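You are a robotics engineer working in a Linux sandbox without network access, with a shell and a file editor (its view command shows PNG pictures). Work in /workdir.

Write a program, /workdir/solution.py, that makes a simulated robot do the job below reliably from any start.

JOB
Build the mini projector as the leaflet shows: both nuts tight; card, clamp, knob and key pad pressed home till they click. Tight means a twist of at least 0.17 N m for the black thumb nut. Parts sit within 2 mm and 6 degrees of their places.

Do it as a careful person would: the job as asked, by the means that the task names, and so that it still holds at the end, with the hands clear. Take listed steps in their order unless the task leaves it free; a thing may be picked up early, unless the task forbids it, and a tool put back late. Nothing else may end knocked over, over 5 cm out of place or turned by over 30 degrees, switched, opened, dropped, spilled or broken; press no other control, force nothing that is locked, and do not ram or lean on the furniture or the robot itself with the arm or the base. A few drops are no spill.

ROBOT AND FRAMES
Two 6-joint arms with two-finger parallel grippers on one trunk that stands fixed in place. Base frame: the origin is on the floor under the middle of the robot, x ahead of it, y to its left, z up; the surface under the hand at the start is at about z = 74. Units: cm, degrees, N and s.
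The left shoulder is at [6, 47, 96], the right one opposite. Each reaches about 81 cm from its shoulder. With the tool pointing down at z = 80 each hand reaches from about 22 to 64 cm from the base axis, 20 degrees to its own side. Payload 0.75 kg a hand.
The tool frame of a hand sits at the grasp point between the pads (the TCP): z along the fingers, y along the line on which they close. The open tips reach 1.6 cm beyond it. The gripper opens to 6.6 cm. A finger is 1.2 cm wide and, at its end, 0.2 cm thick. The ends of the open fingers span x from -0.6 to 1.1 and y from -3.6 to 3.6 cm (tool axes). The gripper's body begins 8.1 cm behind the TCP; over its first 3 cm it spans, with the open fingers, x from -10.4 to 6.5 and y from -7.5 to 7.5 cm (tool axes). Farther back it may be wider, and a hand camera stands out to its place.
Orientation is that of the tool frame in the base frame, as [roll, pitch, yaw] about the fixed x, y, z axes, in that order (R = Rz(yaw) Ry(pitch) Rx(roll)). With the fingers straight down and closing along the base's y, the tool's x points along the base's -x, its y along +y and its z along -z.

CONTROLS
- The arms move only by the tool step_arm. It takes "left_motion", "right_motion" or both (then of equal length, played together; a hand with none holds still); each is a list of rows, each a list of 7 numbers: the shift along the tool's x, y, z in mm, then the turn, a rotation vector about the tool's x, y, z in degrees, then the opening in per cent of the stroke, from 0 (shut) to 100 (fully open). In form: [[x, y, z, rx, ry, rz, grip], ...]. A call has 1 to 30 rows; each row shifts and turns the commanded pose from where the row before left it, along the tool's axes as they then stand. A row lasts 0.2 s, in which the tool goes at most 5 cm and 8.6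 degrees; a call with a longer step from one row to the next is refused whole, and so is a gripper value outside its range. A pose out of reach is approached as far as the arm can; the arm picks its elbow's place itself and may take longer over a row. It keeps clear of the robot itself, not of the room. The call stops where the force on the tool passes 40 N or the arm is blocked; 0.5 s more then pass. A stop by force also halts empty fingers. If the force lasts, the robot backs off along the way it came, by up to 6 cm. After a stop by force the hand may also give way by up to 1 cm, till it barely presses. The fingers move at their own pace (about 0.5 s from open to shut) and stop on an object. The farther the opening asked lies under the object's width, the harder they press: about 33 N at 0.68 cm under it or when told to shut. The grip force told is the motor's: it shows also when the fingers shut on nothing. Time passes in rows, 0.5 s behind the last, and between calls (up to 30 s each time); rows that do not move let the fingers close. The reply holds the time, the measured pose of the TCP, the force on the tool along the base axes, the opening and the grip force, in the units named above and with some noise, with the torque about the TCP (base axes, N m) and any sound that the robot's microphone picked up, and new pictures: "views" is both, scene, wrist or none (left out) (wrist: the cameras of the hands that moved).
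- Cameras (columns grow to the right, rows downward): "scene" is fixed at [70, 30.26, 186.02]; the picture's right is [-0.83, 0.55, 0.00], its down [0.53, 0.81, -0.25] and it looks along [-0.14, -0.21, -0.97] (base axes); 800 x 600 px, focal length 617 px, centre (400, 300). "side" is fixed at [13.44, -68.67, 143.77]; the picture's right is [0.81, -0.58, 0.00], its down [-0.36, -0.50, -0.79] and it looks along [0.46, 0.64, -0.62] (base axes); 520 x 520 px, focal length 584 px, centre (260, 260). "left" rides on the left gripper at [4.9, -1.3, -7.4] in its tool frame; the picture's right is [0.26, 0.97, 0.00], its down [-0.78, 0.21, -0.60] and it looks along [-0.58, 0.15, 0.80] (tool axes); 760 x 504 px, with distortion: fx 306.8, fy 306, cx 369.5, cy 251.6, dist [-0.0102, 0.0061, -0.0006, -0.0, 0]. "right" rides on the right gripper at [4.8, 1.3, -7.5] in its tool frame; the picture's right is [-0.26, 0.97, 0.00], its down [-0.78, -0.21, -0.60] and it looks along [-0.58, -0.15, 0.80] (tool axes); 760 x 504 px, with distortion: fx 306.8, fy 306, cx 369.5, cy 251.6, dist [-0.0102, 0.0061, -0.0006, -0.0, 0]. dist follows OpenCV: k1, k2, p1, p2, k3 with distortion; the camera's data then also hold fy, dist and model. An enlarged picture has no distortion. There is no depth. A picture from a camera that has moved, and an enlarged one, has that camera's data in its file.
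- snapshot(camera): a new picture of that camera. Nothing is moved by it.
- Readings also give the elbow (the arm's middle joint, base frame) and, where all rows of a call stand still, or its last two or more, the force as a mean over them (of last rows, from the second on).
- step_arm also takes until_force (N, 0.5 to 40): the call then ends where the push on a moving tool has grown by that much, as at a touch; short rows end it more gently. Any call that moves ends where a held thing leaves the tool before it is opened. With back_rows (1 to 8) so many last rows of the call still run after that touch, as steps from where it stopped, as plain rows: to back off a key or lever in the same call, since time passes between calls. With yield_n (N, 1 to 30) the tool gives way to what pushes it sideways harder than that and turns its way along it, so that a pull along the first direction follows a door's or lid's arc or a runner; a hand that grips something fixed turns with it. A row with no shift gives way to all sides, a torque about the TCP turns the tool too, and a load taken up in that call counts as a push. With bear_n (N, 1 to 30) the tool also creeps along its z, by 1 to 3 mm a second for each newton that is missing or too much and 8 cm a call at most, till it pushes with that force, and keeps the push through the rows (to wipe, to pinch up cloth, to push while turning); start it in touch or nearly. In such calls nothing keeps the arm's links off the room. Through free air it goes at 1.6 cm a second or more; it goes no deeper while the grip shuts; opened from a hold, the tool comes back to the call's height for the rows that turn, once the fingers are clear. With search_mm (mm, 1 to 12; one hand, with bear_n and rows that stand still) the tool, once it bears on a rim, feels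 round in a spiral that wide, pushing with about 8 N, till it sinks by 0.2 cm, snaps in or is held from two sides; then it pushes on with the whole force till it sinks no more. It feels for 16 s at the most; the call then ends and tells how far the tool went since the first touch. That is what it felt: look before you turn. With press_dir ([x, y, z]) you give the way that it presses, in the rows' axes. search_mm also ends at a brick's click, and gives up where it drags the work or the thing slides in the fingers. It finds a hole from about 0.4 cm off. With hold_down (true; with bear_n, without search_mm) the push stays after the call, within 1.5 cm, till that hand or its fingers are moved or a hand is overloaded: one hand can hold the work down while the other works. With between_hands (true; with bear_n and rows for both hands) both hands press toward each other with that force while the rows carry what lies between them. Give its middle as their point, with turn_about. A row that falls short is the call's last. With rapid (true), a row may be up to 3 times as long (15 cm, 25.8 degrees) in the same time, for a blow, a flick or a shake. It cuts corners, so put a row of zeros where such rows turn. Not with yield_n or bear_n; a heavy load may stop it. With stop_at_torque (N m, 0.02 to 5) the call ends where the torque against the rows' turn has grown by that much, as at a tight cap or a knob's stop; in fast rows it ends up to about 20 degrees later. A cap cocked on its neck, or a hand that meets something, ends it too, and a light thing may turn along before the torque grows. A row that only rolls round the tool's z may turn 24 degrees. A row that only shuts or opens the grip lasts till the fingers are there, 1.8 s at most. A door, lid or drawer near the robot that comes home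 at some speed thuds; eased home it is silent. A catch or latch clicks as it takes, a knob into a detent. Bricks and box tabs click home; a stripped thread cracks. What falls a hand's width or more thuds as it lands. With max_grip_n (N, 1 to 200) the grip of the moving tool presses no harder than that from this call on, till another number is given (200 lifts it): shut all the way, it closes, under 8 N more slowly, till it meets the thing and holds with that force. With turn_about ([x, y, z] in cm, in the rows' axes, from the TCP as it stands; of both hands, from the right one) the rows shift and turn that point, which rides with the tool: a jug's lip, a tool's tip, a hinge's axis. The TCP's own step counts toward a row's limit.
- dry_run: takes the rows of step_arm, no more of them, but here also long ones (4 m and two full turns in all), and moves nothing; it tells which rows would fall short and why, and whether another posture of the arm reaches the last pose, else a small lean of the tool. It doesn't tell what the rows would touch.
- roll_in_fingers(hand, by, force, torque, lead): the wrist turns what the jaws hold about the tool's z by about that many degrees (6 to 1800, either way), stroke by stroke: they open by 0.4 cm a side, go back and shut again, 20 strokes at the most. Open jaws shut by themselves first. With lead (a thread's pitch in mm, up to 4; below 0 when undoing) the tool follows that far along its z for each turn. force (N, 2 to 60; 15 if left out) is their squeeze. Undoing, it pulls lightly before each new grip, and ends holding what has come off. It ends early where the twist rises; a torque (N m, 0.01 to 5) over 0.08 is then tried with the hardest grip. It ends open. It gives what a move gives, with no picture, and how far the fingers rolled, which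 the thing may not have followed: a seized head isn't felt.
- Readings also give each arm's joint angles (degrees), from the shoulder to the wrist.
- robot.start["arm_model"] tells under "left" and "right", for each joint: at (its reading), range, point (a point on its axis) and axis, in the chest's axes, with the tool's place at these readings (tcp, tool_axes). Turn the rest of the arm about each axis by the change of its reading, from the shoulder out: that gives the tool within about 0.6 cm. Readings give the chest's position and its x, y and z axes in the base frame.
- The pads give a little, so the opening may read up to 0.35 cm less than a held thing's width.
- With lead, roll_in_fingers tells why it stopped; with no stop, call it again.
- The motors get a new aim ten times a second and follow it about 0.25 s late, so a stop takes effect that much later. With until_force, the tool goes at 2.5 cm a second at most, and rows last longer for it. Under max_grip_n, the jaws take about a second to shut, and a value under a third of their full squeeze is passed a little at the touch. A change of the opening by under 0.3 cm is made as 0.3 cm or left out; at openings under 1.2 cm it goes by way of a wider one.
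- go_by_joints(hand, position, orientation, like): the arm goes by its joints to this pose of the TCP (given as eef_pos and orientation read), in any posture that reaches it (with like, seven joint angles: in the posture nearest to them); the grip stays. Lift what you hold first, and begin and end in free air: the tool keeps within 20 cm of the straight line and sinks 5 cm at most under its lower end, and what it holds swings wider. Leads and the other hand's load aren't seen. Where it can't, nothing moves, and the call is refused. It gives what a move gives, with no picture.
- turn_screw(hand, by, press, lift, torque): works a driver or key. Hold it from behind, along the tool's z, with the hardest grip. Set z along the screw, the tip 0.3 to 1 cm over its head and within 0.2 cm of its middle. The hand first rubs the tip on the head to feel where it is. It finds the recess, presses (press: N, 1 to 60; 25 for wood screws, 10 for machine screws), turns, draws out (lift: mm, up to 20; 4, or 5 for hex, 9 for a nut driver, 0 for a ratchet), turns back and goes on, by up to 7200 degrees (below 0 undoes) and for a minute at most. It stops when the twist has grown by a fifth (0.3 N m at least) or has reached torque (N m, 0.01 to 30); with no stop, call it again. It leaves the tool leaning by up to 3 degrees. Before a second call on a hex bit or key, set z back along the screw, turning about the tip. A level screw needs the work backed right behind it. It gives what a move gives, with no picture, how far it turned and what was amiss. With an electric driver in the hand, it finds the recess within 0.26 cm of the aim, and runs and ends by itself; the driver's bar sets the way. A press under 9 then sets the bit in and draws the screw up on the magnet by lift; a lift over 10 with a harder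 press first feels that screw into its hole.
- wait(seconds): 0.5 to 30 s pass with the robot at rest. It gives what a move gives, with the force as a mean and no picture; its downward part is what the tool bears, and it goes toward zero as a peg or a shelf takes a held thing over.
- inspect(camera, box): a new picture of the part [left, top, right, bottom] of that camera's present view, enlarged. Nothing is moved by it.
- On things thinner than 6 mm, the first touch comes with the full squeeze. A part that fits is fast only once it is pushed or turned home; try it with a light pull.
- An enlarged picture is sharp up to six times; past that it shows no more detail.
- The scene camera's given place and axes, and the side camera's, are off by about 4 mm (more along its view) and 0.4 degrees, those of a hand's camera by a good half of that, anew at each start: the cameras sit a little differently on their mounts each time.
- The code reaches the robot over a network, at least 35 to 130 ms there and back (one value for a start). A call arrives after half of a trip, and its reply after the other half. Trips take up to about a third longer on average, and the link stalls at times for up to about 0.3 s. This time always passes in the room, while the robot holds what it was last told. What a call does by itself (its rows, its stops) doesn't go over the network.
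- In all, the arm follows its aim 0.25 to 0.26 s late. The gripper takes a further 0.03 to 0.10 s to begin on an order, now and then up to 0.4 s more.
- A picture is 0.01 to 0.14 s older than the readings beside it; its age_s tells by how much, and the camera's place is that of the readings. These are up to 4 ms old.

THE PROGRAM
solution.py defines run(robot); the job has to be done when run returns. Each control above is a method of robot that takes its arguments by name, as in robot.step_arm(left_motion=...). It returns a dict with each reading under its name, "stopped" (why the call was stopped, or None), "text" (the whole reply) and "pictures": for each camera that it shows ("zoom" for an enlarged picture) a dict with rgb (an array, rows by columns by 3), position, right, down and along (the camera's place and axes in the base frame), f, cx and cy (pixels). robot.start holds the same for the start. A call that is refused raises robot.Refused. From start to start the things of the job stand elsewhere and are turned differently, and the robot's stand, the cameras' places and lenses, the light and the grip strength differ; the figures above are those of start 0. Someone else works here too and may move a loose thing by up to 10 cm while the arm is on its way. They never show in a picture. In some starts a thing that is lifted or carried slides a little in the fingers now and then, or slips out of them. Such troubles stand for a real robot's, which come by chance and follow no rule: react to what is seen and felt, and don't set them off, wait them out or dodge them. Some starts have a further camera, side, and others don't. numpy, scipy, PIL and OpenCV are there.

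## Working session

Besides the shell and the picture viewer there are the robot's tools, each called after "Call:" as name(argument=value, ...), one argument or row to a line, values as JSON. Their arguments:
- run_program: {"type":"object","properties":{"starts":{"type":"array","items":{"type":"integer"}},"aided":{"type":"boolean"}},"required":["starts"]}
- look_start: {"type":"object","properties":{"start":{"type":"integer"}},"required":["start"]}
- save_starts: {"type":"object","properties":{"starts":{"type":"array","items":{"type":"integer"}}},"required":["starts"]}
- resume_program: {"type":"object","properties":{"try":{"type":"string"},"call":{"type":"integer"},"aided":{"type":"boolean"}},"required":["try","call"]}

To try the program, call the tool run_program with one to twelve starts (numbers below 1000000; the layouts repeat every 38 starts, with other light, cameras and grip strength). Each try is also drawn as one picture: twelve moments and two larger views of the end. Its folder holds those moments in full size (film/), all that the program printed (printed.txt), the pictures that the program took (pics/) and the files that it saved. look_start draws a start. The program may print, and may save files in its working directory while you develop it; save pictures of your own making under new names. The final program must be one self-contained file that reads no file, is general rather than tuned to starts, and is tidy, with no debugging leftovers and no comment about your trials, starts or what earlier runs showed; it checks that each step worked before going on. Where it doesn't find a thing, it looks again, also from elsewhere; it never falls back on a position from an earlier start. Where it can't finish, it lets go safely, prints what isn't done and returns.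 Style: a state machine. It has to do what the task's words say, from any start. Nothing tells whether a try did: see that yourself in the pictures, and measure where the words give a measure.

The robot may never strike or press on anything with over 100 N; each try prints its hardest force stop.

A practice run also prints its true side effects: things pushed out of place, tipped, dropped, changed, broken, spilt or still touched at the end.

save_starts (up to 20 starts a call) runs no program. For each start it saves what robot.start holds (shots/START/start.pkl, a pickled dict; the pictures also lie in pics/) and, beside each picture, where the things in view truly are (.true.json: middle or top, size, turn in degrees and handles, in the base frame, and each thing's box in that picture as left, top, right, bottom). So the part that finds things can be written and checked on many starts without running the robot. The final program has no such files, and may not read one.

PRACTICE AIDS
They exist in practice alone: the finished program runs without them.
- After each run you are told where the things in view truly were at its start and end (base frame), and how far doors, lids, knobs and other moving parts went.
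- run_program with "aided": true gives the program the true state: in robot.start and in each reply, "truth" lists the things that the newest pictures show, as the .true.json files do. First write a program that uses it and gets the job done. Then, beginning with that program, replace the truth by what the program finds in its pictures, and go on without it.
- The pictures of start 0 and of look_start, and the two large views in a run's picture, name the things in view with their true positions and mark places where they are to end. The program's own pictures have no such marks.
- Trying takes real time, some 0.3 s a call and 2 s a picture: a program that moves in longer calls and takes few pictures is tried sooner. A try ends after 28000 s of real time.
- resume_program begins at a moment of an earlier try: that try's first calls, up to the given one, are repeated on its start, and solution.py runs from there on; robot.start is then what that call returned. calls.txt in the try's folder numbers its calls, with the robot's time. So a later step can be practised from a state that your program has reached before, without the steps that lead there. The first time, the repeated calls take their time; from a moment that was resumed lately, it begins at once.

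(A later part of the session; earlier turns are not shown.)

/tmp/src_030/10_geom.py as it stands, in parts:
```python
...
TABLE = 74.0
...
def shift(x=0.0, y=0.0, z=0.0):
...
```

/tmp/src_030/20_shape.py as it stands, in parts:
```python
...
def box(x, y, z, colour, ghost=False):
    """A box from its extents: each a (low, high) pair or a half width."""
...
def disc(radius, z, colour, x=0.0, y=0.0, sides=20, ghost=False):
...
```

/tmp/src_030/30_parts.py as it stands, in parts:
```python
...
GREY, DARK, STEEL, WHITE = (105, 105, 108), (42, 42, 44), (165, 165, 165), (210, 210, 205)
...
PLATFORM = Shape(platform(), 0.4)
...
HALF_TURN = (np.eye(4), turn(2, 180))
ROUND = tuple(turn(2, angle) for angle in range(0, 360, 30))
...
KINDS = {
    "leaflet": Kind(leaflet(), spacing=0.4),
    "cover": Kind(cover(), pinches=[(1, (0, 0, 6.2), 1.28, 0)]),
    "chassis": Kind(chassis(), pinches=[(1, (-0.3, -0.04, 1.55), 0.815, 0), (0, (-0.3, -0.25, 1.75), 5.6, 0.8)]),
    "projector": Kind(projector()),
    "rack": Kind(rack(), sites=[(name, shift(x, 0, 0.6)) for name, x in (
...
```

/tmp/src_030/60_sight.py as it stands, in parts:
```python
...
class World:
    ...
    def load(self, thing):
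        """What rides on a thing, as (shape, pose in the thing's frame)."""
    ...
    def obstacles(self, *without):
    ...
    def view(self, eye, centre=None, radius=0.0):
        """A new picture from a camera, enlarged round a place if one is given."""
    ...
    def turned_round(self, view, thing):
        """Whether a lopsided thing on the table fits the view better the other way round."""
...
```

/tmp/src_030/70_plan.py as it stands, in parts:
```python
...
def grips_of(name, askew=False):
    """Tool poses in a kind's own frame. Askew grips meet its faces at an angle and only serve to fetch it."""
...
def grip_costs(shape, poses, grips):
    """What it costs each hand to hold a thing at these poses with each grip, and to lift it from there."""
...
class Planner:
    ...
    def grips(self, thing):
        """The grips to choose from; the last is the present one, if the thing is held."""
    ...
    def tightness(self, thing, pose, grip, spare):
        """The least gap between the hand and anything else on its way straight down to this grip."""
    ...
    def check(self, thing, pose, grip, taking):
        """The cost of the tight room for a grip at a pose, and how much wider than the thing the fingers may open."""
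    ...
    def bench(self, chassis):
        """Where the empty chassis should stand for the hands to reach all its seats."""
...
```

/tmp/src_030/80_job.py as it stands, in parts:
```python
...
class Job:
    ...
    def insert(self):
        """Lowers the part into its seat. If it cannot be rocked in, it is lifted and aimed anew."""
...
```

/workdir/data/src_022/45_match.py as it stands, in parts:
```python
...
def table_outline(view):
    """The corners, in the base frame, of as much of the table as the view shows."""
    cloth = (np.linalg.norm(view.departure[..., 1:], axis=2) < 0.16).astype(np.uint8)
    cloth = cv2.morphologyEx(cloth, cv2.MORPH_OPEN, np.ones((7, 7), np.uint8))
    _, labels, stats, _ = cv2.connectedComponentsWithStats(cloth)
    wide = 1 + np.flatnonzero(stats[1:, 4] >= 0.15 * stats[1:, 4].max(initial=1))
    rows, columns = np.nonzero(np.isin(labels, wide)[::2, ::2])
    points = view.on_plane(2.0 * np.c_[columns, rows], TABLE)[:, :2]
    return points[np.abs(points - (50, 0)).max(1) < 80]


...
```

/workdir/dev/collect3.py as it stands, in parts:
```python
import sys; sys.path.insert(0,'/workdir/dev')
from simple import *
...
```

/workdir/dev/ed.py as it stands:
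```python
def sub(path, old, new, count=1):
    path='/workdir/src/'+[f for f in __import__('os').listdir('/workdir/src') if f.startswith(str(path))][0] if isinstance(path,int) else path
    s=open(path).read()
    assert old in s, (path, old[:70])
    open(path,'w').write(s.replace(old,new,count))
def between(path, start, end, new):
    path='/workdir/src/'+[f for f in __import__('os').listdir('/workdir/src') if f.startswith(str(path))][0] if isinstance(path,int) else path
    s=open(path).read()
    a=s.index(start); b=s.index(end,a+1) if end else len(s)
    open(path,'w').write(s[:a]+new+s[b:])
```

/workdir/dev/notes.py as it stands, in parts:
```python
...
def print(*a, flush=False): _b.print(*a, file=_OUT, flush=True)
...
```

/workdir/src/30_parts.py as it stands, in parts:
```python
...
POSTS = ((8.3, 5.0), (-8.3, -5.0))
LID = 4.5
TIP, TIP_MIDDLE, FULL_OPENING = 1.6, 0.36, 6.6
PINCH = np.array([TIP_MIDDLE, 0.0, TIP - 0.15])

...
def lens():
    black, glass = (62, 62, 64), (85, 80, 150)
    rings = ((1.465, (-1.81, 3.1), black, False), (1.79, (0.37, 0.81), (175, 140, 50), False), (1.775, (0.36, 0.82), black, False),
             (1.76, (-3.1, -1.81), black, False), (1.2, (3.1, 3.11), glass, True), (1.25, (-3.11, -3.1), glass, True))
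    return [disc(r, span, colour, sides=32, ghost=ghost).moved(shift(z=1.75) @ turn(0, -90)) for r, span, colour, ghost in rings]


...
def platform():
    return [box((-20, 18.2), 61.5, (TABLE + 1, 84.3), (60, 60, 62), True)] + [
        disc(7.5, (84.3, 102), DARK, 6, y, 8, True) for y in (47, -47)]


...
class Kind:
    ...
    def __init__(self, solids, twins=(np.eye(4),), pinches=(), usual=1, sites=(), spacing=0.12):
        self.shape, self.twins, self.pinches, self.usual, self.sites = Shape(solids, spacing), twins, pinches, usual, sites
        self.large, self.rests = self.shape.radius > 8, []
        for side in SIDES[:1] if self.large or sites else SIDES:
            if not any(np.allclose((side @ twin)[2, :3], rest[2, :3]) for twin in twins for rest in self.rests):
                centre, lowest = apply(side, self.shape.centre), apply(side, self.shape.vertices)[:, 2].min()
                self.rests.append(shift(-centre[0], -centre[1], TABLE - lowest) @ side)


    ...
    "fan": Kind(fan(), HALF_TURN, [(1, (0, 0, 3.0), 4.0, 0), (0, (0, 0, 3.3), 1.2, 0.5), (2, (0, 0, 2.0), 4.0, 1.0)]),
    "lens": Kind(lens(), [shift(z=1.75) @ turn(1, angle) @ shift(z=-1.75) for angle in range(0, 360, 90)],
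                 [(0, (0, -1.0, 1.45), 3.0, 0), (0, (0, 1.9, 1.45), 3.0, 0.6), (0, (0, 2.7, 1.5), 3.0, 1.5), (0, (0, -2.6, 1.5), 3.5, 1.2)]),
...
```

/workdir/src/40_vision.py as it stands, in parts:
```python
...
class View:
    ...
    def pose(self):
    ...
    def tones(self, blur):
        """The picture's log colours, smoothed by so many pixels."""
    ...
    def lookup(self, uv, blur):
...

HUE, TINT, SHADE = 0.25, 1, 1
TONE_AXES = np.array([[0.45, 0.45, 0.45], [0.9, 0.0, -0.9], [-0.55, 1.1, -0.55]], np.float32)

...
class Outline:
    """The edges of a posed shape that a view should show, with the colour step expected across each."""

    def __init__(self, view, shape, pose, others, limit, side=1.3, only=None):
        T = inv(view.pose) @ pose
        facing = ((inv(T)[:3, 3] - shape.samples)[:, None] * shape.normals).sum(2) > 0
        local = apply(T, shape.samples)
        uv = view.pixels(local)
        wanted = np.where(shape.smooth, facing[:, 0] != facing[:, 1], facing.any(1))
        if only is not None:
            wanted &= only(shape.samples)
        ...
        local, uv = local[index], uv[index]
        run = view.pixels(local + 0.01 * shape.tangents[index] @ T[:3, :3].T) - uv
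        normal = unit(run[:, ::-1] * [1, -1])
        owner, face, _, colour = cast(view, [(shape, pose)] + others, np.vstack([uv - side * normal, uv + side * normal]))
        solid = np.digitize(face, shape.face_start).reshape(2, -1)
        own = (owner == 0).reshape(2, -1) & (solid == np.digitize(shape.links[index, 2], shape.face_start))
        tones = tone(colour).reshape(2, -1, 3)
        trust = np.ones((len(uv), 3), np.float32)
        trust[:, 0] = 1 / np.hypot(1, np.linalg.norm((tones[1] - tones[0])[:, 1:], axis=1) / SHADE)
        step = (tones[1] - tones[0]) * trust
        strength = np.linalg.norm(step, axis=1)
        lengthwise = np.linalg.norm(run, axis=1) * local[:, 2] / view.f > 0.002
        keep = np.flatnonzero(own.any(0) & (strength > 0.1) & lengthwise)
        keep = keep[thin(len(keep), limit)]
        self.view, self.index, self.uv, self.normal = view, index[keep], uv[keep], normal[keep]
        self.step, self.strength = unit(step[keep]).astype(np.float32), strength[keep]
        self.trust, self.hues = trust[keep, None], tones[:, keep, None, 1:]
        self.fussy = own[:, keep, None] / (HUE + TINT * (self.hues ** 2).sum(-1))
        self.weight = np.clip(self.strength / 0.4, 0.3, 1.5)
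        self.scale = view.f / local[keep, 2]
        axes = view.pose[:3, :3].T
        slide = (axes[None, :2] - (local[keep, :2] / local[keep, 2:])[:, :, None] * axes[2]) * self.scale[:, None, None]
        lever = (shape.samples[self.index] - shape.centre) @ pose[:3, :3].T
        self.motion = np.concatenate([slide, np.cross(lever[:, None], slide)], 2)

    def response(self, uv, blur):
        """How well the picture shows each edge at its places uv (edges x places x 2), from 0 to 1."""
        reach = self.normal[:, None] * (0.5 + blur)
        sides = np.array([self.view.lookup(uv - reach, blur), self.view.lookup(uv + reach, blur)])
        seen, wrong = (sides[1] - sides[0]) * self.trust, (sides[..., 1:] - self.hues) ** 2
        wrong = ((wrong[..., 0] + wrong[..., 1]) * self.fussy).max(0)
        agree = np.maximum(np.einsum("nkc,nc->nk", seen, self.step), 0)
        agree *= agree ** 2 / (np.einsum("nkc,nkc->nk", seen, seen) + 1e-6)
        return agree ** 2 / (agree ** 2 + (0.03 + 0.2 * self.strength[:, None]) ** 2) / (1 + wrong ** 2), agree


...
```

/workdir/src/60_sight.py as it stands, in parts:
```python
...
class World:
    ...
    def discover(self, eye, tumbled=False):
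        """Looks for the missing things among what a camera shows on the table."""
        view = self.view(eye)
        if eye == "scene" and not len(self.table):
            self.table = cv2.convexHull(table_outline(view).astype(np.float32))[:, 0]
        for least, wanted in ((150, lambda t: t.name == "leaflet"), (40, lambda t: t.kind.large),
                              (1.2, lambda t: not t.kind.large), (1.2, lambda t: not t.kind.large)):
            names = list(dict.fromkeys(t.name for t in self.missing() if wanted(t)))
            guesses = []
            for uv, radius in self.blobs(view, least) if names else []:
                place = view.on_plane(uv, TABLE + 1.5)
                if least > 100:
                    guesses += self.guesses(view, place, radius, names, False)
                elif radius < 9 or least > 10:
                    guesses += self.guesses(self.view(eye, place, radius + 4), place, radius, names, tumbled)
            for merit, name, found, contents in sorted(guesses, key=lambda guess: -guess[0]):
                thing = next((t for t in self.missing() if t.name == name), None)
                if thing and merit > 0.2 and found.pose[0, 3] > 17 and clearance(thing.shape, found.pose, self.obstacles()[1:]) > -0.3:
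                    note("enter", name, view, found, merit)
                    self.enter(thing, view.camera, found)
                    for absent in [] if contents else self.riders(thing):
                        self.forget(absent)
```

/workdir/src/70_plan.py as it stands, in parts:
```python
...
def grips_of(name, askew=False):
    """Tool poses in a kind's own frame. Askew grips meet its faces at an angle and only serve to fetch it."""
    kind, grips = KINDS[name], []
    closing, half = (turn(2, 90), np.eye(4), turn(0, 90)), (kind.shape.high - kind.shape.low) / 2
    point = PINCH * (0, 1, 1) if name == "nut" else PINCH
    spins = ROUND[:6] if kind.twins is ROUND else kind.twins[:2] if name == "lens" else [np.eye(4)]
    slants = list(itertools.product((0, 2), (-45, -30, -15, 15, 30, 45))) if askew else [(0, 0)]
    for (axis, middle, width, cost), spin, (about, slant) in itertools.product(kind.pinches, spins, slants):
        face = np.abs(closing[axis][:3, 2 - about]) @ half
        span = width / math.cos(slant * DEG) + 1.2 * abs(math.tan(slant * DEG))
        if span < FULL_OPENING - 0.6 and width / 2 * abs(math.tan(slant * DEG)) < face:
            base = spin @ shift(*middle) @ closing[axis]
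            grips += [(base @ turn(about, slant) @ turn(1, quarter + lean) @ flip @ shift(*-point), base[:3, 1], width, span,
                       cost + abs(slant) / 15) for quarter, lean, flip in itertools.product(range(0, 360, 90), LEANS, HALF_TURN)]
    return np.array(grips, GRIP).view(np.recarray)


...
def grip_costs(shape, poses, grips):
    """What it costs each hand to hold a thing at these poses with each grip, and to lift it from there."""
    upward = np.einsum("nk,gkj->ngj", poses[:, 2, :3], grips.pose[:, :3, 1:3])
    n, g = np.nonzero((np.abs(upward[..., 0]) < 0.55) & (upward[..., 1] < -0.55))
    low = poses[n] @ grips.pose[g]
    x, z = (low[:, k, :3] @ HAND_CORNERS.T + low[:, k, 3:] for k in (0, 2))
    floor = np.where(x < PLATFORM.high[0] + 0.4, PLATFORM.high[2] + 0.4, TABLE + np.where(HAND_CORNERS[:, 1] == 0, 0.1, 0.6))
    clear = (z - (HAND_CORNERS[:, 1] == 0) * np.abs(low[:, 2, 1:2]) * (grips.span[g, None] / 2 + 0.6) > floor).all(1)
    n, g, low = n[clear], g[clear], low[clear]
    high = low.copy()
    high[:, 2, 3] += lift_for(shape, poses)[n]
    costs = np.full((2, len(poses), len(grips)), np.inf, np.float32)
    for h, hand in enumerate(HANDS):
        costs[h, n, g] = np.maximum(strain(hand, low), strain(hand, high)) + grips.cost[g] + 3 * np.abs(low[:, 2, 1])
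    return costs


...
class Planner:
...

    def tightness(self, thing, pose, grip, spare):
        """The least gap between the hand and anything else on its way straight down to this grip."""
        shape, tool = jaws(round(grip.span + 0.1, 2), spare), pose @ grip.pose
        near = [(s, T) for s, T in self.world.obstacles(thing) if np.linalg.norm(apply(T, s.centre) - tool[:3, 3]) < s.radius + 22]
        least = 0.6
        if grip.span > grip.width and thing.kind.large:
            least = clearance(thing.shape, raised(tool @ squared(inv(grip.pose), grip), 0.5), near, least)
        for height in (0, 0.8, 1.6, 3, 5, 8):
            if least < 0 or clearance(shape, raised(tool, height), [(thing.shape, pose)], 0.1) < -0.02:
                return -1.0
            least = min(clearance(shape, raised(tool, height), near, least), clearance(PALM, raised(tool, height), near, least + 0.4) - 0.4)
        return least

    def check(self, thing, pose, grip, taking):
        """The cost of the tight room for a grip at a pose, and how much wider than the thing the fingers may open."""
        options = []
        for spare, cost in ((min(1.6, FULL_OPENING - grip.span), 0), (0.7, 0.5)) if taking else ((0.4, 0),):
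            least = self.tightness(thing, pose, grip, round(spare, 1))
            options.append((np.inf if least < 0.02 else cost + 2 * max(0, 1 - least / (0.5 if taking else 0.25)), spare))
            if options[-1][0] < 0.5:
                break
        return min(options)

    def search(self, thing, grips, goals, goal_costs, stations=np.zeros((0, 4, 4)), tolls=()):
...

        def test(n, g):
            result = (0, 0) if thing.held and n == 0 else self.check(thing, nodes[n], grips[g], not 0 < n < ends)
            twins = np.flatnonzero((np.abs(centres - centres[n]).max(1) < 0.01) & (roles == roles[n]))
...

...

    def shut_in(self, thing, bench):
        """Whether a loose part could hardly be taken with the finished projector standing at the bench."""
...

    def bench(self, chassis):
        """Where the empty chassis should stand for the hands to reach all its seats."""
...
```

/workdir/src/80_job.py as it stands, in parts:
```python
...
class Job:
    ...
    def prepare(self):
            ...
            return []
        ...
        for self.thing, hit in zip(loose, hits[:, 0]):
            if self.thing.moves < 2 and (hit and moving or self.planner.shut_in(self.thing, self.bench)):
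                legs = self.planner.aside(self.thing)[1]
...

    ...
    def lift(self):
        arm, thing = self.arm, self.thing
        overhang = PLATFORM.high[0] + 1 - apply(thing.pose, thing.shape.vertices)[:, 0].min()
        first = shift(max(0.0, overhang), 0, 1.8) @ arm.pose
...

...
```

```bash
cd /workdir; cat src/10_geom.py; grep -n "^def \|^class \|    def " src/20_shape.py; sed -n '/^def clearance/,$p' src/20_shape.py; cat dev/t_plan.py; cat dev/rep.py; cat build.sh
```

```text
import collections
import functools
import itertools
import math

import cv2
import numpy as np
from scipy.spatial import ConvexHull
from scipy.spatial.transform import Rotation

TABLE = 74.0
HANDS = ("left", "right")
UP = np.array([0.0, 0.0, 1.0])
DEG = math.pi / 180


# ---------------------------------------------------------------- rigid poses (4 x 4, cm)

def shift(x=0.0, y=0.0, z=0.0):
    T = np.eye(4)
    T[:3, 3] = x, y, z
    return T


def turn(axis, degrees):
    """Rotation about the x (0), y (1) or z (2) axis."""
    c, s = math.cos(degrees * DEG), math.sin(degrees * DEG)
    i, j = (axis + 1) % 3, (axis + 2) % 3
    T = np.eye(4)
    T[i, i] = T[j, j] = c
    T[i, j], T[j, i] = -s, s
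    return T


def inv(T):
    out = np.eye(4)
    out[:3, :3] = T[:3, :3].T
    out[:3, 3] = -T[:3, :3].T @ T[:3, 3]
    return out


def apply(T, points):
    return np.asarray(points) @ T[:3, :3].T + T[:3, 3]


def from_twist(v):
    """Pose from a shift (cm) and a rotation vector (radians)."""
    T = np.eye(4)
    T[:3, :3] = cv2.Rodrigues(np.asarray(v[3:6], float))[0]
    T[:3, 3] = v[:3]
    return T


def to_twist(T):
    return np.r_[T[:3, 3], Rotation.from_matrix(T[:3, :3]).as_rotvec()]


def adjoint(T):
    """Carries a twist from the frame's own axes and origin to those of its parent."""
    A = np.kron(np.eye(2), T[:3, :3])
    A[:3, 3:] = np.cross(T[:3, 3], T[:3, :3].T).T
    return A


def blend(A, B, t):
    return A @ from_twist(t * to_twist(inv(A) @ B))


def gap(A, B):
    """Distance (cm) and angle (degrees) between two poses."""
    cos = (np.trace(A[:3, :3].T @ B[:3, :3]) - 1) / 2
    return float(np.linalg.norm(A[:3, 3] - B[:3, 3])), math.acos(min(1.0, max(-1.0, cos))) / DEG


def unit(v):
    v = np.asarray(v, float)
    return v / np.maximum(np.linalg.norm(v, axis=-1, keepdims=True), 1e-12)


def wrap(degrees):
    return (degrees + 180.0) % 360.0 - 180.0


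def heading(T, axis=0):
    return math.atan2(T[1, axis], T[0, axis]) / DEG


def raised(T, height):
    return shift(z=height) @ T


def tool_down(x, y, z, yaw=0.0, lean=0.0):
    """Tool pose with the fingers down; at yaw 0 the camera side faces the robot."""
    return shift(x, y, z) @ turn(2, yaw) @ turn(1, 180 - lean)


# ---------------------------------------------------------------- arm kinematics

MIRROR = {"left": -1.0, "right": 1.0}
SHOULDER = {"left": np.array([6.0, 47.0, 96.0]), "right": np.array([6.0, -47.0, 96.0])}
ELBOW_AHEAD, ELBOW_UP, FOREARM, HAND_LENGTH = 5.955, 30.0, 30.0, 19.97
UPPER_ARM = math.hypot(ELBOW_AHEAD, ELBOW_UP)
JOINT_LOW = np.array([-120.0, -98.0, 25.0, -100.0, 14.0, -168.0])
JOINT_HIGH = np.array([120.0, 69.3, 172.0, 100.0, 120.0, 168.0])
LINK_MASSES = ((1, 1.3, (2, 0, 15)), (2, 1.1, (15, 0, 0)), (4, 0.4, (2, 0, 0)), (5, 0.7, (8, 0, 1.5)))


def link_frames(hand, q):
    """Frames at the six joints (degrees) and, last, the tool frame."""
    s = MIRROR[hand]
    waist = shift(*SHOULDER[hand]) @ turn(2, s * q[0])
    upper = waist @ turn(1, q[1])
    elbow = upper @ shift(ELBOW_AHEAD, 0, ELBOW_UP) @ turn(1, q[2] - 90)
    fore = elbow @ shift(FOREARM) @ turn(0, s * q[3])
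    wrist = fore @ turn(1, q[4])
    palm = wrist @ turn(0, s * q[5])
    return [waist, upper, elbow, fore, wrist, palm, palm @ shift(HAND_LENGTH) @ turn(1, 90)]


def forward(hand, q):
    return link_frames(hand, q)[-1]


def jacobian(hand, q):
    """Tool motion (cm and radians, base axes) for a radian of each joint."""
    frames = link_frames(hand, q)
    s = MIRROR[hand]
    axes = np.array([F[:3, k] * sign for F, k, sign in zip(frames, (2, 1, 1, 0, 1, 0), (s, 1, 1, s, 1, s))])
    levers = frames[-1][:3, 3] - np.array([F[:3, 3] for F in frames[:6]])
    return np.vstack([np.cross(axes, levers).T, axes.T])


def inverse(hand, T):
    """Joint angles for tool poses (... x 4 x 4), elbow up and wrist bent down; NaN out of reach."""
    s = MIRROR[hand]
    w = T[..., :3, 3] - HAND_LENGTH * T[..., :3, 2] - SHOULDER[hand]
    level, span = np.hypot(w[..., 0], w[..., 1]), np.linalg.norm(w, axis=-1)
    span = np.where((span < UPPER_ARM + FOREARM) & (level > 4), span, np.nan)
    bearing, crank = np.arctan2(w[..., 1], w[..., 0]), math.atan2(ELBOW_AHEAD, ELBOW_UP)
    elbow = np.arccos((span ** 2 - UPPER_ARM ** 2 - FOREARM ** 2) / (2 * UPPER_ARM * FOREARM)) + crank
    lift = np.arccos((span ** 2 + UPPER_ARM ** 2 - FOREARM ** 2) / (2 * UPPER_ARM * span))
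    shoulder = math.pi / 2 - np.arctan2(w[..., 2], level) - lift - crank
    cb, sb, cp, sp = np.cos(bearing), np.sin(bearing), np.sin(shoulder + elbow), -np.cos(shoulder + elbow)
    along = np.einsum("...i,...ij->...j", np.stack([cb * cp, sb * cp, -sp], -1), T[..., :3, :3])
    x, y, z = T[..., 0, 2], T[..., 1, 2], T[..., 2, 2]
    twist = np.arctan2(cb * y - sb * x, -(cb * x + sb * y) * sp - cp * z)
    pitch, roll = np.arccos(np.clip(along[..., 2], -1, 1)), np.arctan2(along[..., 1], -along[..., 0])
    return np.stack([s * bearing, shoulder, elbow, s * twist, pitch, s * roll], -1) / DEG


def strain(hand, T):
    """How awkward tool poses are for an arm: about 0 when at ease, infinite where it cannot go."""
    q = inverse(hand, T)
    allowed = ((q > JOINT_LOW) & (q < JOINT_HIGH)).all(-1)
    stretch, twist, roll = (np.maximum(v, 0) for v in (66 - q[..., 2], abs(q[..., 3]) - 40, abs(q[..., 5]) - 130))
    lean = np.arccos(np.clip(-T[..., 2, 2], -1, 1)) / DEG
    return np.where(allowed, (stretch / 24) ** 3 + (twist / 50) ** 2 + (roll / 50) ** 2 + (lean / 35) ** 2
                    + np.maximum(q[..., 1] - 65, 0) / 2, np.inf)


def gravity_torques(hand, q):
    """Torque (N m) that the arm's own weight puts on each joint."""
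    frames, axes = link_frames(hand, q), jacobian(hand, q)[3:].T
    torques = np.zeros(6)
    for link, mass, centre in LINK_MASSES:
        levers = apply(frames[link], centre) - np.array([F[:3, 3] for F in frames[:link + 1]])
        torques[:link + 1] += (axes[:link + 1] * np.cross(levers, -0.0981 * mass * UP)).sum(1)
    return torques
5:class Solid:
8:    def __init__(self, points, colour, ghost=False):
13:    def moved(self, T):
17:def box(x, y, z, colour, ghost=False):
23:def lathe(profile, colour, x=0.0, y=0.0, sides=20, ghost=False):
31:def disc(radius, z, colour, x=0.0, y=0.0, sides=20, ghost=False):
35:def wall(inner, thick, span, z, lead, colour):
42:def pocket(T, half_x, half_y, thick, z, lead, colour):
49:def hull_faces(points):
62:class Shape:
65:    def __init__(self, solids, spacing=0.12):
93:    def distance(self, points, far):
101:def clearance(shape, pose, items, far=1.0):
def clearance(shape, pose, items, far=1.0):
    """How close a posed shape comes to the (shape, pose) items."""
    centre = apply(pose, shape.centre)
    for other, place in items:
        if np.linalg.norm(apply(place, other.centre) - centre) < shape.radius + other.radius + far:
            T = inv(place) @ pose
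            far = min(far, other.distance(apply(T, shape.wire), max(far, 0)), shape.distance(apply(inv(T), other.wire), max(far, 0)))
    return far
from t_survey import *
RN={v:k for k,v in NAMES.items()}
def truth_world(s):
    st=pickle.load(open(f'/workdir/shots/{s}/start.pkl','rb')); r=types.SimpleNamespace(start=st); w=World(r); v=View(st['pictures']['scene'],w.cameras['scene'])
    w.table=cv2.convexHull(table_outline(v).astype(np.float32))[:,0]
    for x in w.things: x.found=False; x.attach(None,np.eye(4),ON_TABLE)
    for t in things(s):
        x=next(x for x in w.missing() if x.name==NAMES[t['name']]); rest=x.kind.rests[1 if t['tilt']>45 else 0]
        P=turn(2,t['yaw'])@rest; P[2,3]+=t['foot_top_z'][0]-74; P=shift(*(np.array(t['centre'])-apply(P,x.shape.centre))[:2])@P; x.attach(None,P,ON_TABLE); x.found=True
    for h,c,T in (('rack','mirror',shift(2,0,-.6)),('stand','card',shift(z=-.5))):
        x=w.named(h); x.attach(None,w.named(c).pose@T,ON_TABLE); x.found=True
        for y in w.things:
            if y.name in [n for n,_ in x.kind.sites]: y.attach(x,y.pose,IN_HOLDER)
    f=f'/workdir/data/rest{s}.pkl'
    import os
    if not os.path.exists(f):
        w.view=lambda eye,c=None,r=0:View(st['pictures'][eye],w.cameras[eye]); w.discover('scene')
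        pickle.dump([(i,t.pose) for i,t in enumerate(w.things) if t.known and (t.name in('leaflet','cradle','keypad','knob') or t is w.things[-1])],open(f,'wb'))
    for i,P in pickle.load(open(f,'rb')):
        if w.things[i].name=='leaflet' or (w.things[i].name!='nut' and P[0,3]<55): w.things[i].attach(None,P,ON_TABLE); w.things[i].found=True
    if not w.things[-1].known: w.things[-1].attach(None,shift(40,-42,74),ON_TABLE); w.things[-1].found=True
    return w
def fmt(legs): return '+'.join('%s%.0f%s'%(l.hand[0],math.acos(min(1,-(l.goal@l.grip.pose)[2,2]))/DEG,'~' if l.grip.span>l.grip.width else '') for l in legs)
def dry(s,verbose=False):
    w=truth_world(s); j=Job.__new__(Job); j.world=w; j.planner=Planner(w); j.arms=w.arms; j.chassis=w.named('chassis'); j.bench=None; j.steps=list(LEAFLET_STEPS); j.thing=j.step=None; j.fumbles=0
    t0=time.time(); LOG.clear(); out=[str(s)]; n=0
    for x in w.missing():
        j.steps=[st for st in j.steps if st.name!=x.name] if x.name!='nut' else j.steps
    nsteps=len(j.steps); lib.LEAFLET_STEPS_=j.steps
    costs=[]; P=j.planner
    for name in ('to_seat','aside','to_table'):
        def wrap_(f):
            def g(*a):
                r=f(*a); costs.append(r[0]); return r
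            return g
        setattr(P,name,wrap_(getattr(P,name)))
    prep=True
    while j.steps and n<70:
        legs=[]
        if prep:
            keep=j.steps; j.steps=list(LEAFLET_STEPS); legs=j.prepare(); j.steps=keep; prep=bool(legs)
            if not prep: out.append('bench(%.0f,%.0f,%.0f) %.0f'%(*j.chassis.pose[:2,3],heading(j.chassis.pose),P.bench_costs(j.chassis.pose[None])[0]))
        if not legs: costs.clear(); legs=j.next_step()
        x=j.thing; n+=1; c=min(costs) if j.step else costs[-1]
        if verbose or c>11: out.append('%s%s(%.0f,%.0f) %.0f %s'%('' if j.step else '>',x.name,*x.centre[:2],c,fmt(legs)))
        if legs and not (j.step and legs[0].final): w.lay(x,legs[0].goal); x.moves+=1; continue
        x.attach(j.host,j.host.pose@j.step.seat,IN_HOLDER); x.seated=True
        if j.steps.pop(0).name=='cover': w.close_up(j.chassis)
    print(' | '.join(out),'| legs',n,'%.0fs'%(time.time()-t0),[t.name for t in w.missing()],flush=True)
LB=[]
def _n(*a):
    LOG.append(a[:2]+a[3:])
    if a[0]=='bench': LB.append(a[2])
lib.note=_n
if __name__=='__main__':
    for s in eval(sys.argv[1]): dry(s,len(sys.argv)>2)
import sys,re,glob
def brief(path):
    out=[];cur=''
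    for l in open(path):
        l=l.rstrip(); s=l.strip()
        if s.startswith('plan'):
            p=s.split(); name=' '.join(p[1:p.index('left' if 'left' in p and ('right' not in p or p.index('left')<p.index('right')) else 'right')])
            tag=name[:6]+('*' if ' + ' in s else '')
            if not out or out[-1]!='\t'+tag: out.append('\t'+tag)
        elif s.startswith('DOWN'): out.append('R' if 'RIM' in s else 'in')
        elif s.startswith('ROCK'): out.append('k%s:%s'%(s[4],s.split()[4]))
        elif s.startswith('stroke'): p=s.split(); out.append('%d/%s'%(float(p[1]),p[3]))
        elif s.startswith('audit'): out.append('(%s)'%s)
        elif s.startswith('press 0'): out.append('p%s%s'%(s.split()[3],'C' if 'CLICK' in s else ''))
        elif s.startswith('PUSH_HOME'): out.append('PUSH')
        elif s.startswith('VERIFY #'): p=s.split(); i=p.index('snug'); out.append('v%s/%s'%(p[i+1][1:],p[i+3][1:]))
        elif s.startswith('TEXT') and ('stopped' in s and 'torque grew' not in s or 'heard' in s and 'snap' not in s): out.append('{%s}'%re.sub(r'TEXT |stopped in row \d+ |; the commanded.*','',s)[:70])
        elif s.startswith('TEXT') and 'snap' in s: out.append('snap')
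        elif s.startswith(('SURVEY','SWEEP','LET_GO','HUNT')): out.append(s.split()[0])
        elif not l.startswith(' ') and not re.match(r'[A-Z_]+ t=',l): out.append('<<%s>>'%s[:110])
    return ' '.join(out).replace('\t','| ')
for d in sorted(glob.glob('/workdir/runs/%s_start*'%sys.argv[1]),key=lambda d:int(d.split('start')[-1])):
    if len(sys.argv)>2 and d.split('start')[-1] not in sys.argv[2:]: continue
    print(d.split('/')[-1],brief(d+'/log.txt'),'\n')
#!/bin/bash
# build.sh            -> final solution (note(...) lines stripped)
# build.sh dev [code] -> with dev notes (and an extra line of code): DEV_TROUBLES, DEV_SAVE, DEV_VIEWS, DEV_RESUME, DEV_ONLY, DEV_UNTIL, DEV_HOOK
cd /workdir
if [ "$1" = dev ]; then cat src/[1-9]*.py dev/notes.py dev/hooks.py > solution.py; echo "$2" >> solution.py
else cat src/[1-9]*.py | grep -v '^\s*note(' > solution.py; fi
python -c "import ast;ast.parse(open('solution.py').read())" && wc -l solution.py
```

```bash
cd /workdir/dev; cat > /tmp/e1.py <<'EOF'
import sys; sys.path.insert(0,'/workdir/dev')
from ed import *
sub(40,'HUE, TINT, SHADE = 0.25, 1, 1\n','')
sub(40,'axis=1) / SHADE)','axis=1) / 0.25)')
sub(40,'''        self.trust, self.hues = trust[keep, None], tones[:, keep, None, 1:]
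        self.fussy = own[:, keep, None] / (HUE + TINT * (self.hues ** 2).sum(-1))
        self.weight = np.clip(self.strength / 0.4, 0.3, 1.5)
''','''        self.trust, self.weight = trust[keep, None], np.clip(self.strength / 0.4, 0.3, 1.5)
''')
sub(40,'''        sides = np.array([self.view.lookup(uv - reach, blur), self.view.lookup(uv + reach, blur)])
        seen, wrong = (sides[1] - sides[0]) * self.trust, (sides[..., 1:] - self.hues) ** 2
        wrong = ((wrong[..., 0] + wrong[..., 1]) * self.fussy).max(0)
''','''        seen = (self.view.lookup(uv + reach, blur) - self.view.lookup(uv - reach, blur)) * self.trust
''')
sub(40,' / (1 + wrong ** 2), agree',', agree')
sub(40,'''    """The edges of a posed shape that a view should show, with the colour step expected across each."""''',
'''    """The edges of a posed shape that a view should show, with the colour step expected across each.
    Where the hue changes, lightness is trusted less."""''')
EOF
python /tmp/e1.py; diff /tmp/src_030/40_vision.py ../src/40_vision.py; cat hooks.py | head -30; ls ../runs | tail -15; ls ../runs/030_start1 | head -5; python rep.py 030 0 1 5 10 | sed 's/(audit[^)]*)//g' | tr -s ' '
```

```text
51,54c51,53
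<     def departure(self):
<         """Each pixel's tone less that of the blue table cloth."""
<         tones = self.tones(0.5)
<         some = tones[::3, ::3]
---
>     def cloth(self):
>         """The tone that the blue table cloth has in this picture."""
>         some = self.tones(1.0)[::3, ::3]
56c55,59
<         return tones - (np.median(some[blue], axis=0) if blue.mean() > 0.03 else tone(CLOTH))
---
>         return np.median(some[blue], axis=0) if blue.mean() > 0.03 else tone(CLOTH)
> 
>     @functools.cached_property
>     def departure(self):
>         return self.tones(0.5) - self.cloth
116c119,120
<     """The edges of a posed shape that a view should show, with the colour step expected across each."""
---
>     """The edges of a posed shape that a view should show, with the colour step expected across each.
>     Where the hue changes, lightness is trusted less."""
135c139,141
<         step = tones[1] - tones[0]
---
>         trust = np.ones((len(uv), 3), np.float32)
>         trust[:, 0] = 1 / np.hypot(1, np.linalg.norm((tones[1] - tones[0])[:, 1:], axis=1) / 0.25)
>         step = (tones[1] - tones[0]) * trust
142c148
<         self.weight = np.clip(self.strength / 0.4, 0.3, 1.5)
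---
>         self.trust, self.weight = trust[keep, None], np.clip(self.strength / 0.4, 0.3, 1.5)
152c158
<         seen = self.view.lookup(uv + reach, blur) - self.view.lookup(uv - reach, blur)
---
>         seen = (self.view.lookup(uv + reach, blur) - self.view.lookup(uv - reach, blur)) * self.trust
025_start0
026_start0
027_start0
028_start0
029_start3
030_start0
030_start1
030_start10
030_start2
030_start3
030_start4
030_start5
030_start7
030_start8
030_start9
calls.txt
film
film.png
log.pkl
log.txt
030_start0 SURVEY | keypad | keypad | nut | chassi | board in v.53/.51 | speake in v.52/.59 | card in k0:0.15 snap p-0.14C v.45/.44 | funnel R k0:-0.02 v.53/.55 | lamp R k0:0.08 v.58/.58 | orange R k0:0.67 k0:0.00 v.48/.49 | white in v.68/.82 v.73/.77 | white R k0:0.67 k0:0.01 v.71/.60 | blue p in v.39/.38 | fan in v.47/.49 | mirror in k0:0.60 k0:-0.04 v.51/.51 | lens <<approach: the lens is not where it was>> | lens in v.47/.47 | clamp* | clamp in snap p-0.13C v.55/.55 | cover* | cover {c483 (right hand): the held thing left the tool} <<carry: the right arm stopped in row 8 (right hand): the held thing left the tool; the commanded pose is now th>> SURVEY | cover in v.55/.62 | nut in k0:0.36 319/0.06 638/0.08 957/0.04 1276/0.11 1595/0.09 1914/0.05 2179/-0.04 2179/0.23 2179/0.25 v.56/.56 | nut R k0:0.81 k0:0.53 319/0.09 639/0.06 957/0.02 1277/0.03 1596/0.04 1915/0.07 2165/-0.25 2165/0.24 2165/0.31 v.56/.54 | keypad* | keypad in snap p-0.12C {c746 (left hand): the held thing left the tool} <<release: the left arm stopped in row 3 (left hand): the held thing left the tool; the commanded pose is now th>> <<choose: no way to take the keypad>> <<choose: no way to take the keypad>> <<choose: no way to take the keypad>> <<choose: no way to take the keypad>> <<choose: no way to take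 the keypad>> <<choose: no way to take the keypad>> <<dev stop>> 

030_start1 SURVEY SWEEP <<sweep: cannot find the nut>> SURVEY SWEEP <<sweep: cannot find the nut>> SURVEY SWEEP | lens <<approach: the funnel has been moved>> SURVEY SWEEP | lens <<approach: the funnel has been moved>> SURVEY | lens <<approach: the funnel has been moved>> SURVEY | lens <<approach: the funnel has been moved>> SURVEY | lens LET_GO SURVEY | clamp <<carry: the funnel has been moved>> SURVEY | clamp | chassi | board R k0:0.13 k0:-0.11 v.62/.66 | speake in v.44/.52 v.59/.62 | card <<approach: the funnel has been moved>> SURVEY | card <<approach: the funnel has been moved>> <<dev stop>> 

030_start5 SURVEY | lens | chassi | board in v.51/.52 | speake in k0:-0.04 v.35/.43 v.58/.62 | card in snap p-0.10C v.53/.36 | funnel in v.50/.51 | lamp in v.71/.70 | orange R k0:0.85 k0:0.23 k0:-0.02 v.51/.53 | white in v.66/.67 | white in v.70/.74 | blue p R k0:2.05 k1:2.05 k2:2.01 R k0:1.26 k0:1.25 k1:1.25 k2:1.23 in k0:0.73 k1:0.71 k2:0.76 in k0:0.69 k1:0.69 k2:0.68 <<insert: the blue plate does not enter its seat>> | blue p in k0:0.69 k1:0.72 k2:0.71 in k0:0.74 k1:0.74 k2:0.73 in k0:0.69 k1:0.69 k2:0.68 in k0:0.69 k1:0.68 k2:0.68 <<insert: the blue plate does not enter its seat>> | blue p R k0:1.12 k0:0.68 k0:0.26 k0:0.13 k1:0.12 k2:0.58 R k0:2.86 k1:2.85 k2:2.81 R k0:2.81 k1:2.79 k2:2.74 R k0:2.80 k1:2.77 k2:2.75 <<insert: the blue plate does not enter its seat>> | blue p* | blue p <<approach: the blue plate is not where it was>> SURVEY | blue p LET_GO SURVEY | blue p <<grasp: the blue plate has moved>> | blue p <<approach: the blue plate is not where it was>> SURVEY | blue p <<grasp: the blue plate has moved>> | blue p <<choose: no way to take the blue plate>> <<choose: no way to take the blue plate>> <<dev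 stop>> 

030_start10 SURVEY | knob | chassi | chassi | board in v.59/.59 | speake in v.44/.52 v.51/.59 v.42/.40 | card R k0:0.32 k0:0.25 snap p0.00C v.42/.51 v.19/.17 v.42/.46 | funnel in v.58/.60 | lamp in v.71/.72 | orange in v.54/.55 | white R k0:0.84 k0:0.22 k0:0.06 v.66/.69 | white R k0:0.85 k0:0.22 k0:0.03 v.69/.72 | blue p in v.47/.46 | fan in k0:0.45 k0:-0.04 v.37/.47 v.31/.42 v.39/.48 v.36/.38 | mirror in k0:0.49 k0:-0.32 v.53/.54 | lens <<grasp: the fingers did not close on the lens>> | lens in v.43/.44 <<choose: no way to take the clamp>> <<choose: no way to take the clamp>> <<choose: no way to take the clamp>> <<choose: no way to take the clamp>> <<choose: no way to take the clamp>> <<choose: no way to take the clamp>> <<choose: no way to take the clamp>> <<choose: no way to take the clamp>> <<dev stop>> 
```

```bash
cd /workdir; grep -n -B8 -A3 "c746" runs/030_start0/log.txt | cut -c1-260 | head -30; python - <<'EOF'
import pickle
L=pickle.load(open('runs/030_start0/log.pkl','rb'))
for c,n,k,r in L:
    if 742<=c<=748: print(c,n,[[round(x,1) for x in row] for row in k.get('left_motion',[])][:4],r['left_opening'],r['left_gripper_force'],r['left_eef_pos'],r['left_contact_force'])
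EOF
```

```text
728-   DOWN h 0.23 of 0.50 xy[-0.7 0.6] F[-1 -0 3] 
729-   see #227 keypad 0.49 d=[0.1 0.2 0.3] [0.4 -0.1 -0.0] 
730-PRESS t=1149 cpu=44 c742
731-   press 10 h 0.24 F[-1 -0 3] 
732-   TEXT c743 heard: snap
733-   press 15 h -0.12 F[3 -3 14] CLICK
734-   press 0 h -0.12 F[3 -3 14] CLICK
735-RELEASE t=1150 cpu=44 c743
736:   TEXT c746 stopped in row 3 (left hand): the held thing left the tool; the commanded pose is now the measured one
737-release: the left arm stopped in row 3 (left hand): the held thing left the tool; the commanded pose is now the measured one
738:RECOVER t=1153 cpu=44 c746
739-CHOOSE t=1155 cpu=44 c748
740-choose: no way to take the keypad
741-RECOVER t=1155 cpu=45 c748
743 step_arm [[-1.5, -10.4, 17.5, 2.3, -0.6, -0.1, 13.9], [-0.0, 0.0, -0.0, -0.0, 0.0, -0.0, 13.9]] 1.71 23.4 [38.86, 5.85, 82.21] [2.7, -2.6, 13.8]
744 step_arm [[0.6, 9.9, -16.6, -2.9, 0.2, 0.3, 13.9]] 1.71 23.9 [38.87, 5.85, 82.21] [0.3, -0.7, 8.1]
745 step_arm [[0.0, 0.0, 0.0, 0.0, 0.0, 0.0, 35.2], [0.0, 0.0, 0.0, 0.0, 0.0, 0.0, 35.2]] 2.39 3.0 [38.84, 5.87, 82.02] [1.8, -0.5, 0.9]
746 step_arm [[1.0, 6.6, -29.1, -2.2, 0.3, 0.2, 35.2], [0.1, 0.4, -12.6, -0.0, -0.0, 0.0, 35.2], [0.0, 0.3, -10.6, -0.0, -0.0, 0.0, 35.2], [0.0, 0.3, -8.2, -0.0, -0.0, 0.0, 35.2]] 2.32 0.0 [38.77, 5.83, 84.93] [0.1, -0.3, -1.6]
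747 step_arm [[0.0, 0.0, 0.0, 0.0, 0.0, 0.0, 35.2], [0.0, 0.0, 0.0, 0.0, 0.0, 0.0, 35.2]] 2.32 0.2 [38.8, 5.78, 85.02] [-0.1, 0.7, -0.5]
748 step_arm [[0.0, 0.0, 0.0, 0.0, 0.0, 0.0, 44.2], [0.0, 0.0, 0.0, 0.0, 0.0, 0.0, 44.2]] 2.89 0.0 [38.84, 5.73, 85.01] [0.8, -0.8, 0.3]
```

```bash
cd /workdir/dev; cat > /tmp/e2.py <<'EOF'
import sys; sys.path.insert(0,'/workdir/dev')
from ed import *
# platform
sub(30,'LID = 4.5\n','LID = 4.5\nLEDGE_FRONT, LEDGE_TOP = 18.2, 84.3\n')
sub(30,'''    return [box((-20, 18.2), 61.5, (TABLE + 1, 84.3), (60, 60, 62), True)] + [
        disc(7.5, (84.3, 102), DARK, 6, y, 8, True) for y in (47, -47)]''',
'''    """The robot's ledge, which overhangs the table, and the shoulders on it."""
    return [box((-20, LEDGE_FRONT), 61.5, (LEDGE_TOP - 6, LEDGE_TOP), (60, 60, 62), True)] + [
        disc(7.5, (LEDGE_TOP, 102), DARK, 6, y, 8, True) for y in (47, -47)]''')
sub(70,'floor = np.where(x < PLATFORM.high[0] + 0.4, PLATFORM.high[2] + 0.4, TABLE','floor = np.where(x < LEDGE_FRONT + 0.4, LEDGE_TOP + 0.4, TABLE')
sub(80,'overhang = PLATFORM.high[0] + 1 -','overhang = LEDGE_FRONT + 1 -')
sub(45,'''    return points[np.abs(points - (50, 0)).max(1) < 80]''','''    points = points[np.abs(points - (50, 0)).max(1) < 80]
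    return np.vstack([points, points[points[:, 0] < LEDGE_FRONT + 8] * (0, 1) + (LEDGE_FRONT - 3, 0)])''')
sub(45,'''of as much of the table as the view shows."""''','''of as much of the table as the view shows, and of its strip in the ledge's shade."""''')
sub(60,'found.pose[0, 3] > 17 and','found.pose[0, 3] > LEDGE_FRONT - 3 and')
# lens
sub(30,'disc(r, span, colour, sides=32, ghost=ghost)','disc(r, span, colour, sides=36, ghost=ghost)')
sub(30,'@ shift(z=-1.75) for angle in range(0, 360, 90)],','@ shift(z=-1.75) for angle in range(0, 360, 15)],')
sub(70,'spins = ROUND[:6] if kind.twins is ROUND else kind.twins[:2] if name == "lens" else [np.eye(4)]','spins = kind.twins[:len(kind.twins) // 2] if len(kind.twins) > 2 else [np.eye(4)]')
sub(70,'(np.abs(upward[..., 0]) < 0.55)','(np.abs(upward[..., 0]) < np.where(grips.span > grips.width, 0.55, 0.75))')
EOF
python /tmp/e2.py; grep -n "twins" ../src/*.py | cut -c1-190
```

```text
../src/30_parts.py:203:    def __init__(self, solids, twins=(np.eye(4),), pinches=(), usual=1, sites=(), spacing=0.12):
../src/30_parts.py:204:        self.shape, self.twins, self.pinches, self.usual, self.sites = Shape(solids, spacing), twins, pinches, usual, sites
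../src/30_parts.py:207:            if not any(np.allclose((side @ twin)[2, :3], rest[2, :3]) for twin in twins for rest in self.rests):
../src/60_sight.py:238:                span = 360 // sum(np.allclose((rest @ twin)[2, :3], rest[2, :3]) for twin in kind.twins)
../src/60_sight.py:248:            fresh = all(gap(T, pose @ twin)[1] > 35 for T in alike for twin in KINDS[name].twins)
../src/60_sight.py:267:        twin, k = min(itertools.product(thing.kind.twins, range(len(thing.kind.rests))),
../src/70_plan.py:21:    spins = kind.twins[:len(kind.twins) // 2] if len(kind.twins) > 2 else [np.eye(4)]
../src/70_plan.py:139:            twins = np.flatnonzero((np.abs(centres - centres[n]).max(1) < 0.01) & (roles == roles[n]))
../src/70_plan.py:140:            apart = np.abs(nodes[twins, None] @ grips.pose - nodes[n] @ grips.pose[g]).max((2, 3))
../src/70_plan.py:142:                if (twins[k], j) not in checked:
../src/70_plan.py:143:                    checked[twins[k], j] = result
../src/70_plan.py:144:                    costs[:, twins[k], j] += result[0]
../src/70_plan.py:187:        return min(thing.kind.rests, key=lambda rest: min(np.linalg.norm(rest[2, :3] - (thing.pose @ T)[2, :3]) for T in thing.kind.twins))
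../src/70_plan.py:192:        goals = host.pose @ step.seat @ np.array(thing.kind.twins)
../src/80_job.py:259:        flipped = not thing.parent and thing.kind.twins[-1][0, 0] > -0.5 and thing.kind.twins is not ROUND and self.world.turned_round(view, thing)
../src/80_job.py:311:            goal = min((self.host.pose @ self.step.seat @ twin for twin in self.thing.kind.twins), key=lambda T: gap(T, goal)[1])
../src/80_job.py:508:        seat = self.step.seat @ min(thing.kind.twins, key=lambda T: gap(self.step.seat @ T, thing.local)[1])
```

```bash
cd /workdir/dev; cat > /tmp/e3.py <<'EOF'
import sys; sys.path.insert(0,'/workdir/dev')
from ed import *
sub(30,'for angle in range(0, 360, 15)],','for angle in range(0, 360, 30)],')
sub(80,'flipped = not thing.parent and thing.kind.twins[-1][0, 0] > -0.5 and thing.kind.twins is not ROUND and self.world.turned_round(view, thing)',
 'flipped = thing.kind.lopsided and not thing.parent and self.world.turned_round(view, thing)')
sub(30,'self.large, self.rests = self.shape.radius > 8, []','self.large, self.lopsided, self.rests = self.shape.radius > 8, twins is not HALF_TURN and twins is not ROUND, []')
sub(70,'''    def tightness(self, thing, pose, grip, spare):''','''    def tightness(self, thing, pose, grip, spare, obstacles):''')
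sub(70,'for s, T in self.world.obstacles(thing) if np','for s, T in obstacles if np')
sub(70,'''    def check(self, thing, pose, grip, taking):''','''    def check(self, thing, pose, grip, taking, obstacles):''')
sub(70,'self.tightness(thing, pose, grip, round(spare, 1))','self.tightness(thing, pose, grip, round(spare, 1), obstacles)')
sub(70,'self.check(thing, nodes[n], grips[g], not 0 < n < ends)','self.check(thing, nodes[n], grips[g], not 0 < n < ends, obstacles)')
sub(70,'''
        def test(n, g):''','''        obstacles = self.world.obstacles(thing)

        def test(n, g):''')
between(70,'    def shut_in(','    def bench(self','''    def ease(self, thing, obstacles):
        """The cost of the best way to take a thing where it lies among these obstacles."""
        grips, best = grips_of(thing.name), np.inf
        costs = grip_costs(thing.shape, thing.pose[None], grips).min((0, 1))
        for g in np.argsort(costs)[:40]:
            if costs[g] < best:
                best = min(best, costs[g] + self.check(thing, thing.pose, grips[g], True, obstacles)[0])
        return best

    def shut_in(self, thing, chassis, bench):
        """Whether a loose part would be much harder to take with the finished projector standing at the bench."""
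        if np.linalg.norm(thing.centre - bench[:3, 3]) > 28:
            return False
        others = self.world.obstacles(thing, chassis)
        return self.ease(thing, others + [(KINDS["projector"].shape, bench)]) > min(self.ease(thing, others) + 1.2, 30)

''')
sub(80,'self.planner.shut_in(self.thing, self.bench)','self.planner.shut_in(self.thing, self.chassis, self.bench)')
EOF
python /tmp/e3.py; export OMP_NUM_THREADS=1 OPENBLAS_NUM_THREADS=1; (python t_plan.py "range(0,38,2)" > /tmp/p0.txt 2>&1 &  python t_plan.py "range(1,38,2)" > /tmp/p1.txt 2>&1; wait); cat /tmp/p0.txt /tmp/p1.txt | sort -n | cut -c1-330
```

```text
0 | bench(32,6,-120) 3 | legs 21 3s ['keypad']
1 | bench(32,19,-86) 5 | legs 26 5s []
2 | bench(34,8,-150) 3 | legs 23 3s ['keypad', 'knob']
3 | bench(36,4,-120) 2 | legs 21 3s ['cradle', 'keypad', 'knob']
4 | bench(32,2,-60) 2 | legs 28 9s ['knob']
5 | bench(32,2,0) 2 | legs 23 6s []
6 | >lens(64,3) 14 l43~ | bench(38,4,-90) 4 | legs 26 4s ['keypad']
7 | bench(38,2,-90) 3 | legs 21 3s ['cradle', 'keypad']
8 | bench(36,2,-105) 5 | legs 26 4s []
9 | bench(30,6,-105) 3 | legs 24 4s []
10 | bench(34,2,0) 4 | nut(40,-42) 12 r0~ | nut(28,-36) 12 r0~ | nut(28,-36) 12 r0~ | nut(28,-36) 12 r0~ | nut(28,-36) 12 r0~ | legs 31 22s []
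11 | bench(32,4,-150) 3 | legs 25 5s []
12 | bench(28,-4,-90) 2 | legs 22 3s []
13 | bench(38,-0,-90) 6 | board(66,9) 11 l38~ | lens(68,-9) 16 r45~ | keypad(36,-36) inf  | legs 31 10s []
14 | bench(36,4,-120) 5 | legs 26 5s []
15 | bench(30,-2,0) 2 | legs 21 2s []
16 | bench(32,0,-60) 4 | legs 21 3s ['keypad', 'knob']
17 | bench(30,2,-75) 4 | legs 25 3s ['cradle']
18 | bench(42,6,30) 7 | lens(66,8) inf  | legs 22 5s ['knob']
19 | bench(36,4,-105) 3 | legs 26 4s []
20 | bench(34,4,-135) 4 | clamp(52,3) 11 l25+l52+l0 | keypad(28,-28) inf  | legs 27 10s []
21 | bench(34,4,-120) 4 | legs 25 4s []
22 | bench(34,-2,-60) 2 | legs 20 2s ['knob']
23 | bench(28,6,-63) 5 | clamp(20,-13) 14 r38+l45+l0 | nut(36,-4) inf  | legs 26 11s ['knob']
24 | bench(38,4,-90) 6 | legs 26 3s []
25 | bench(42,14,-120) 4 | cover(69,-23) 17 r30~ | legs 26 4s ['knob']
26 | >lens(21,14) 12 l19~ | bench(40,8,-120) 7 | legs 25 3s []
27 | bench(28,-0,-90) 4 | legs 22 3s ['cradle']
28 | bench(32,4,-165) 3 | legs 24 4s ['knob']
29 | bench(36,2,-90) 3 | legs 25 2s []
30 | bench(28,-2,-90) 3 | legs 24 3s []
31 | bench(32,2,-60) 2 | legs 20 4s ['cradle', 'keypad', 'knob']
32 | bench(34,6,-165) 1 | legs 22 3s []
33 | bench(34,4,-120) 1 | legs 21 4s ['cradle', 'keypad', 'knob']
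34 | bench(32,0,0) 3 | legs 22 4s []
35 | bench(38,4,180) 8 | legs 27 5s []
36 | bench(32,0,-60) 2 | legs 21 3s ['keypad', 'knob']
37 | bench(30,2,180) 1 | legs 20 3s ['knob']
```

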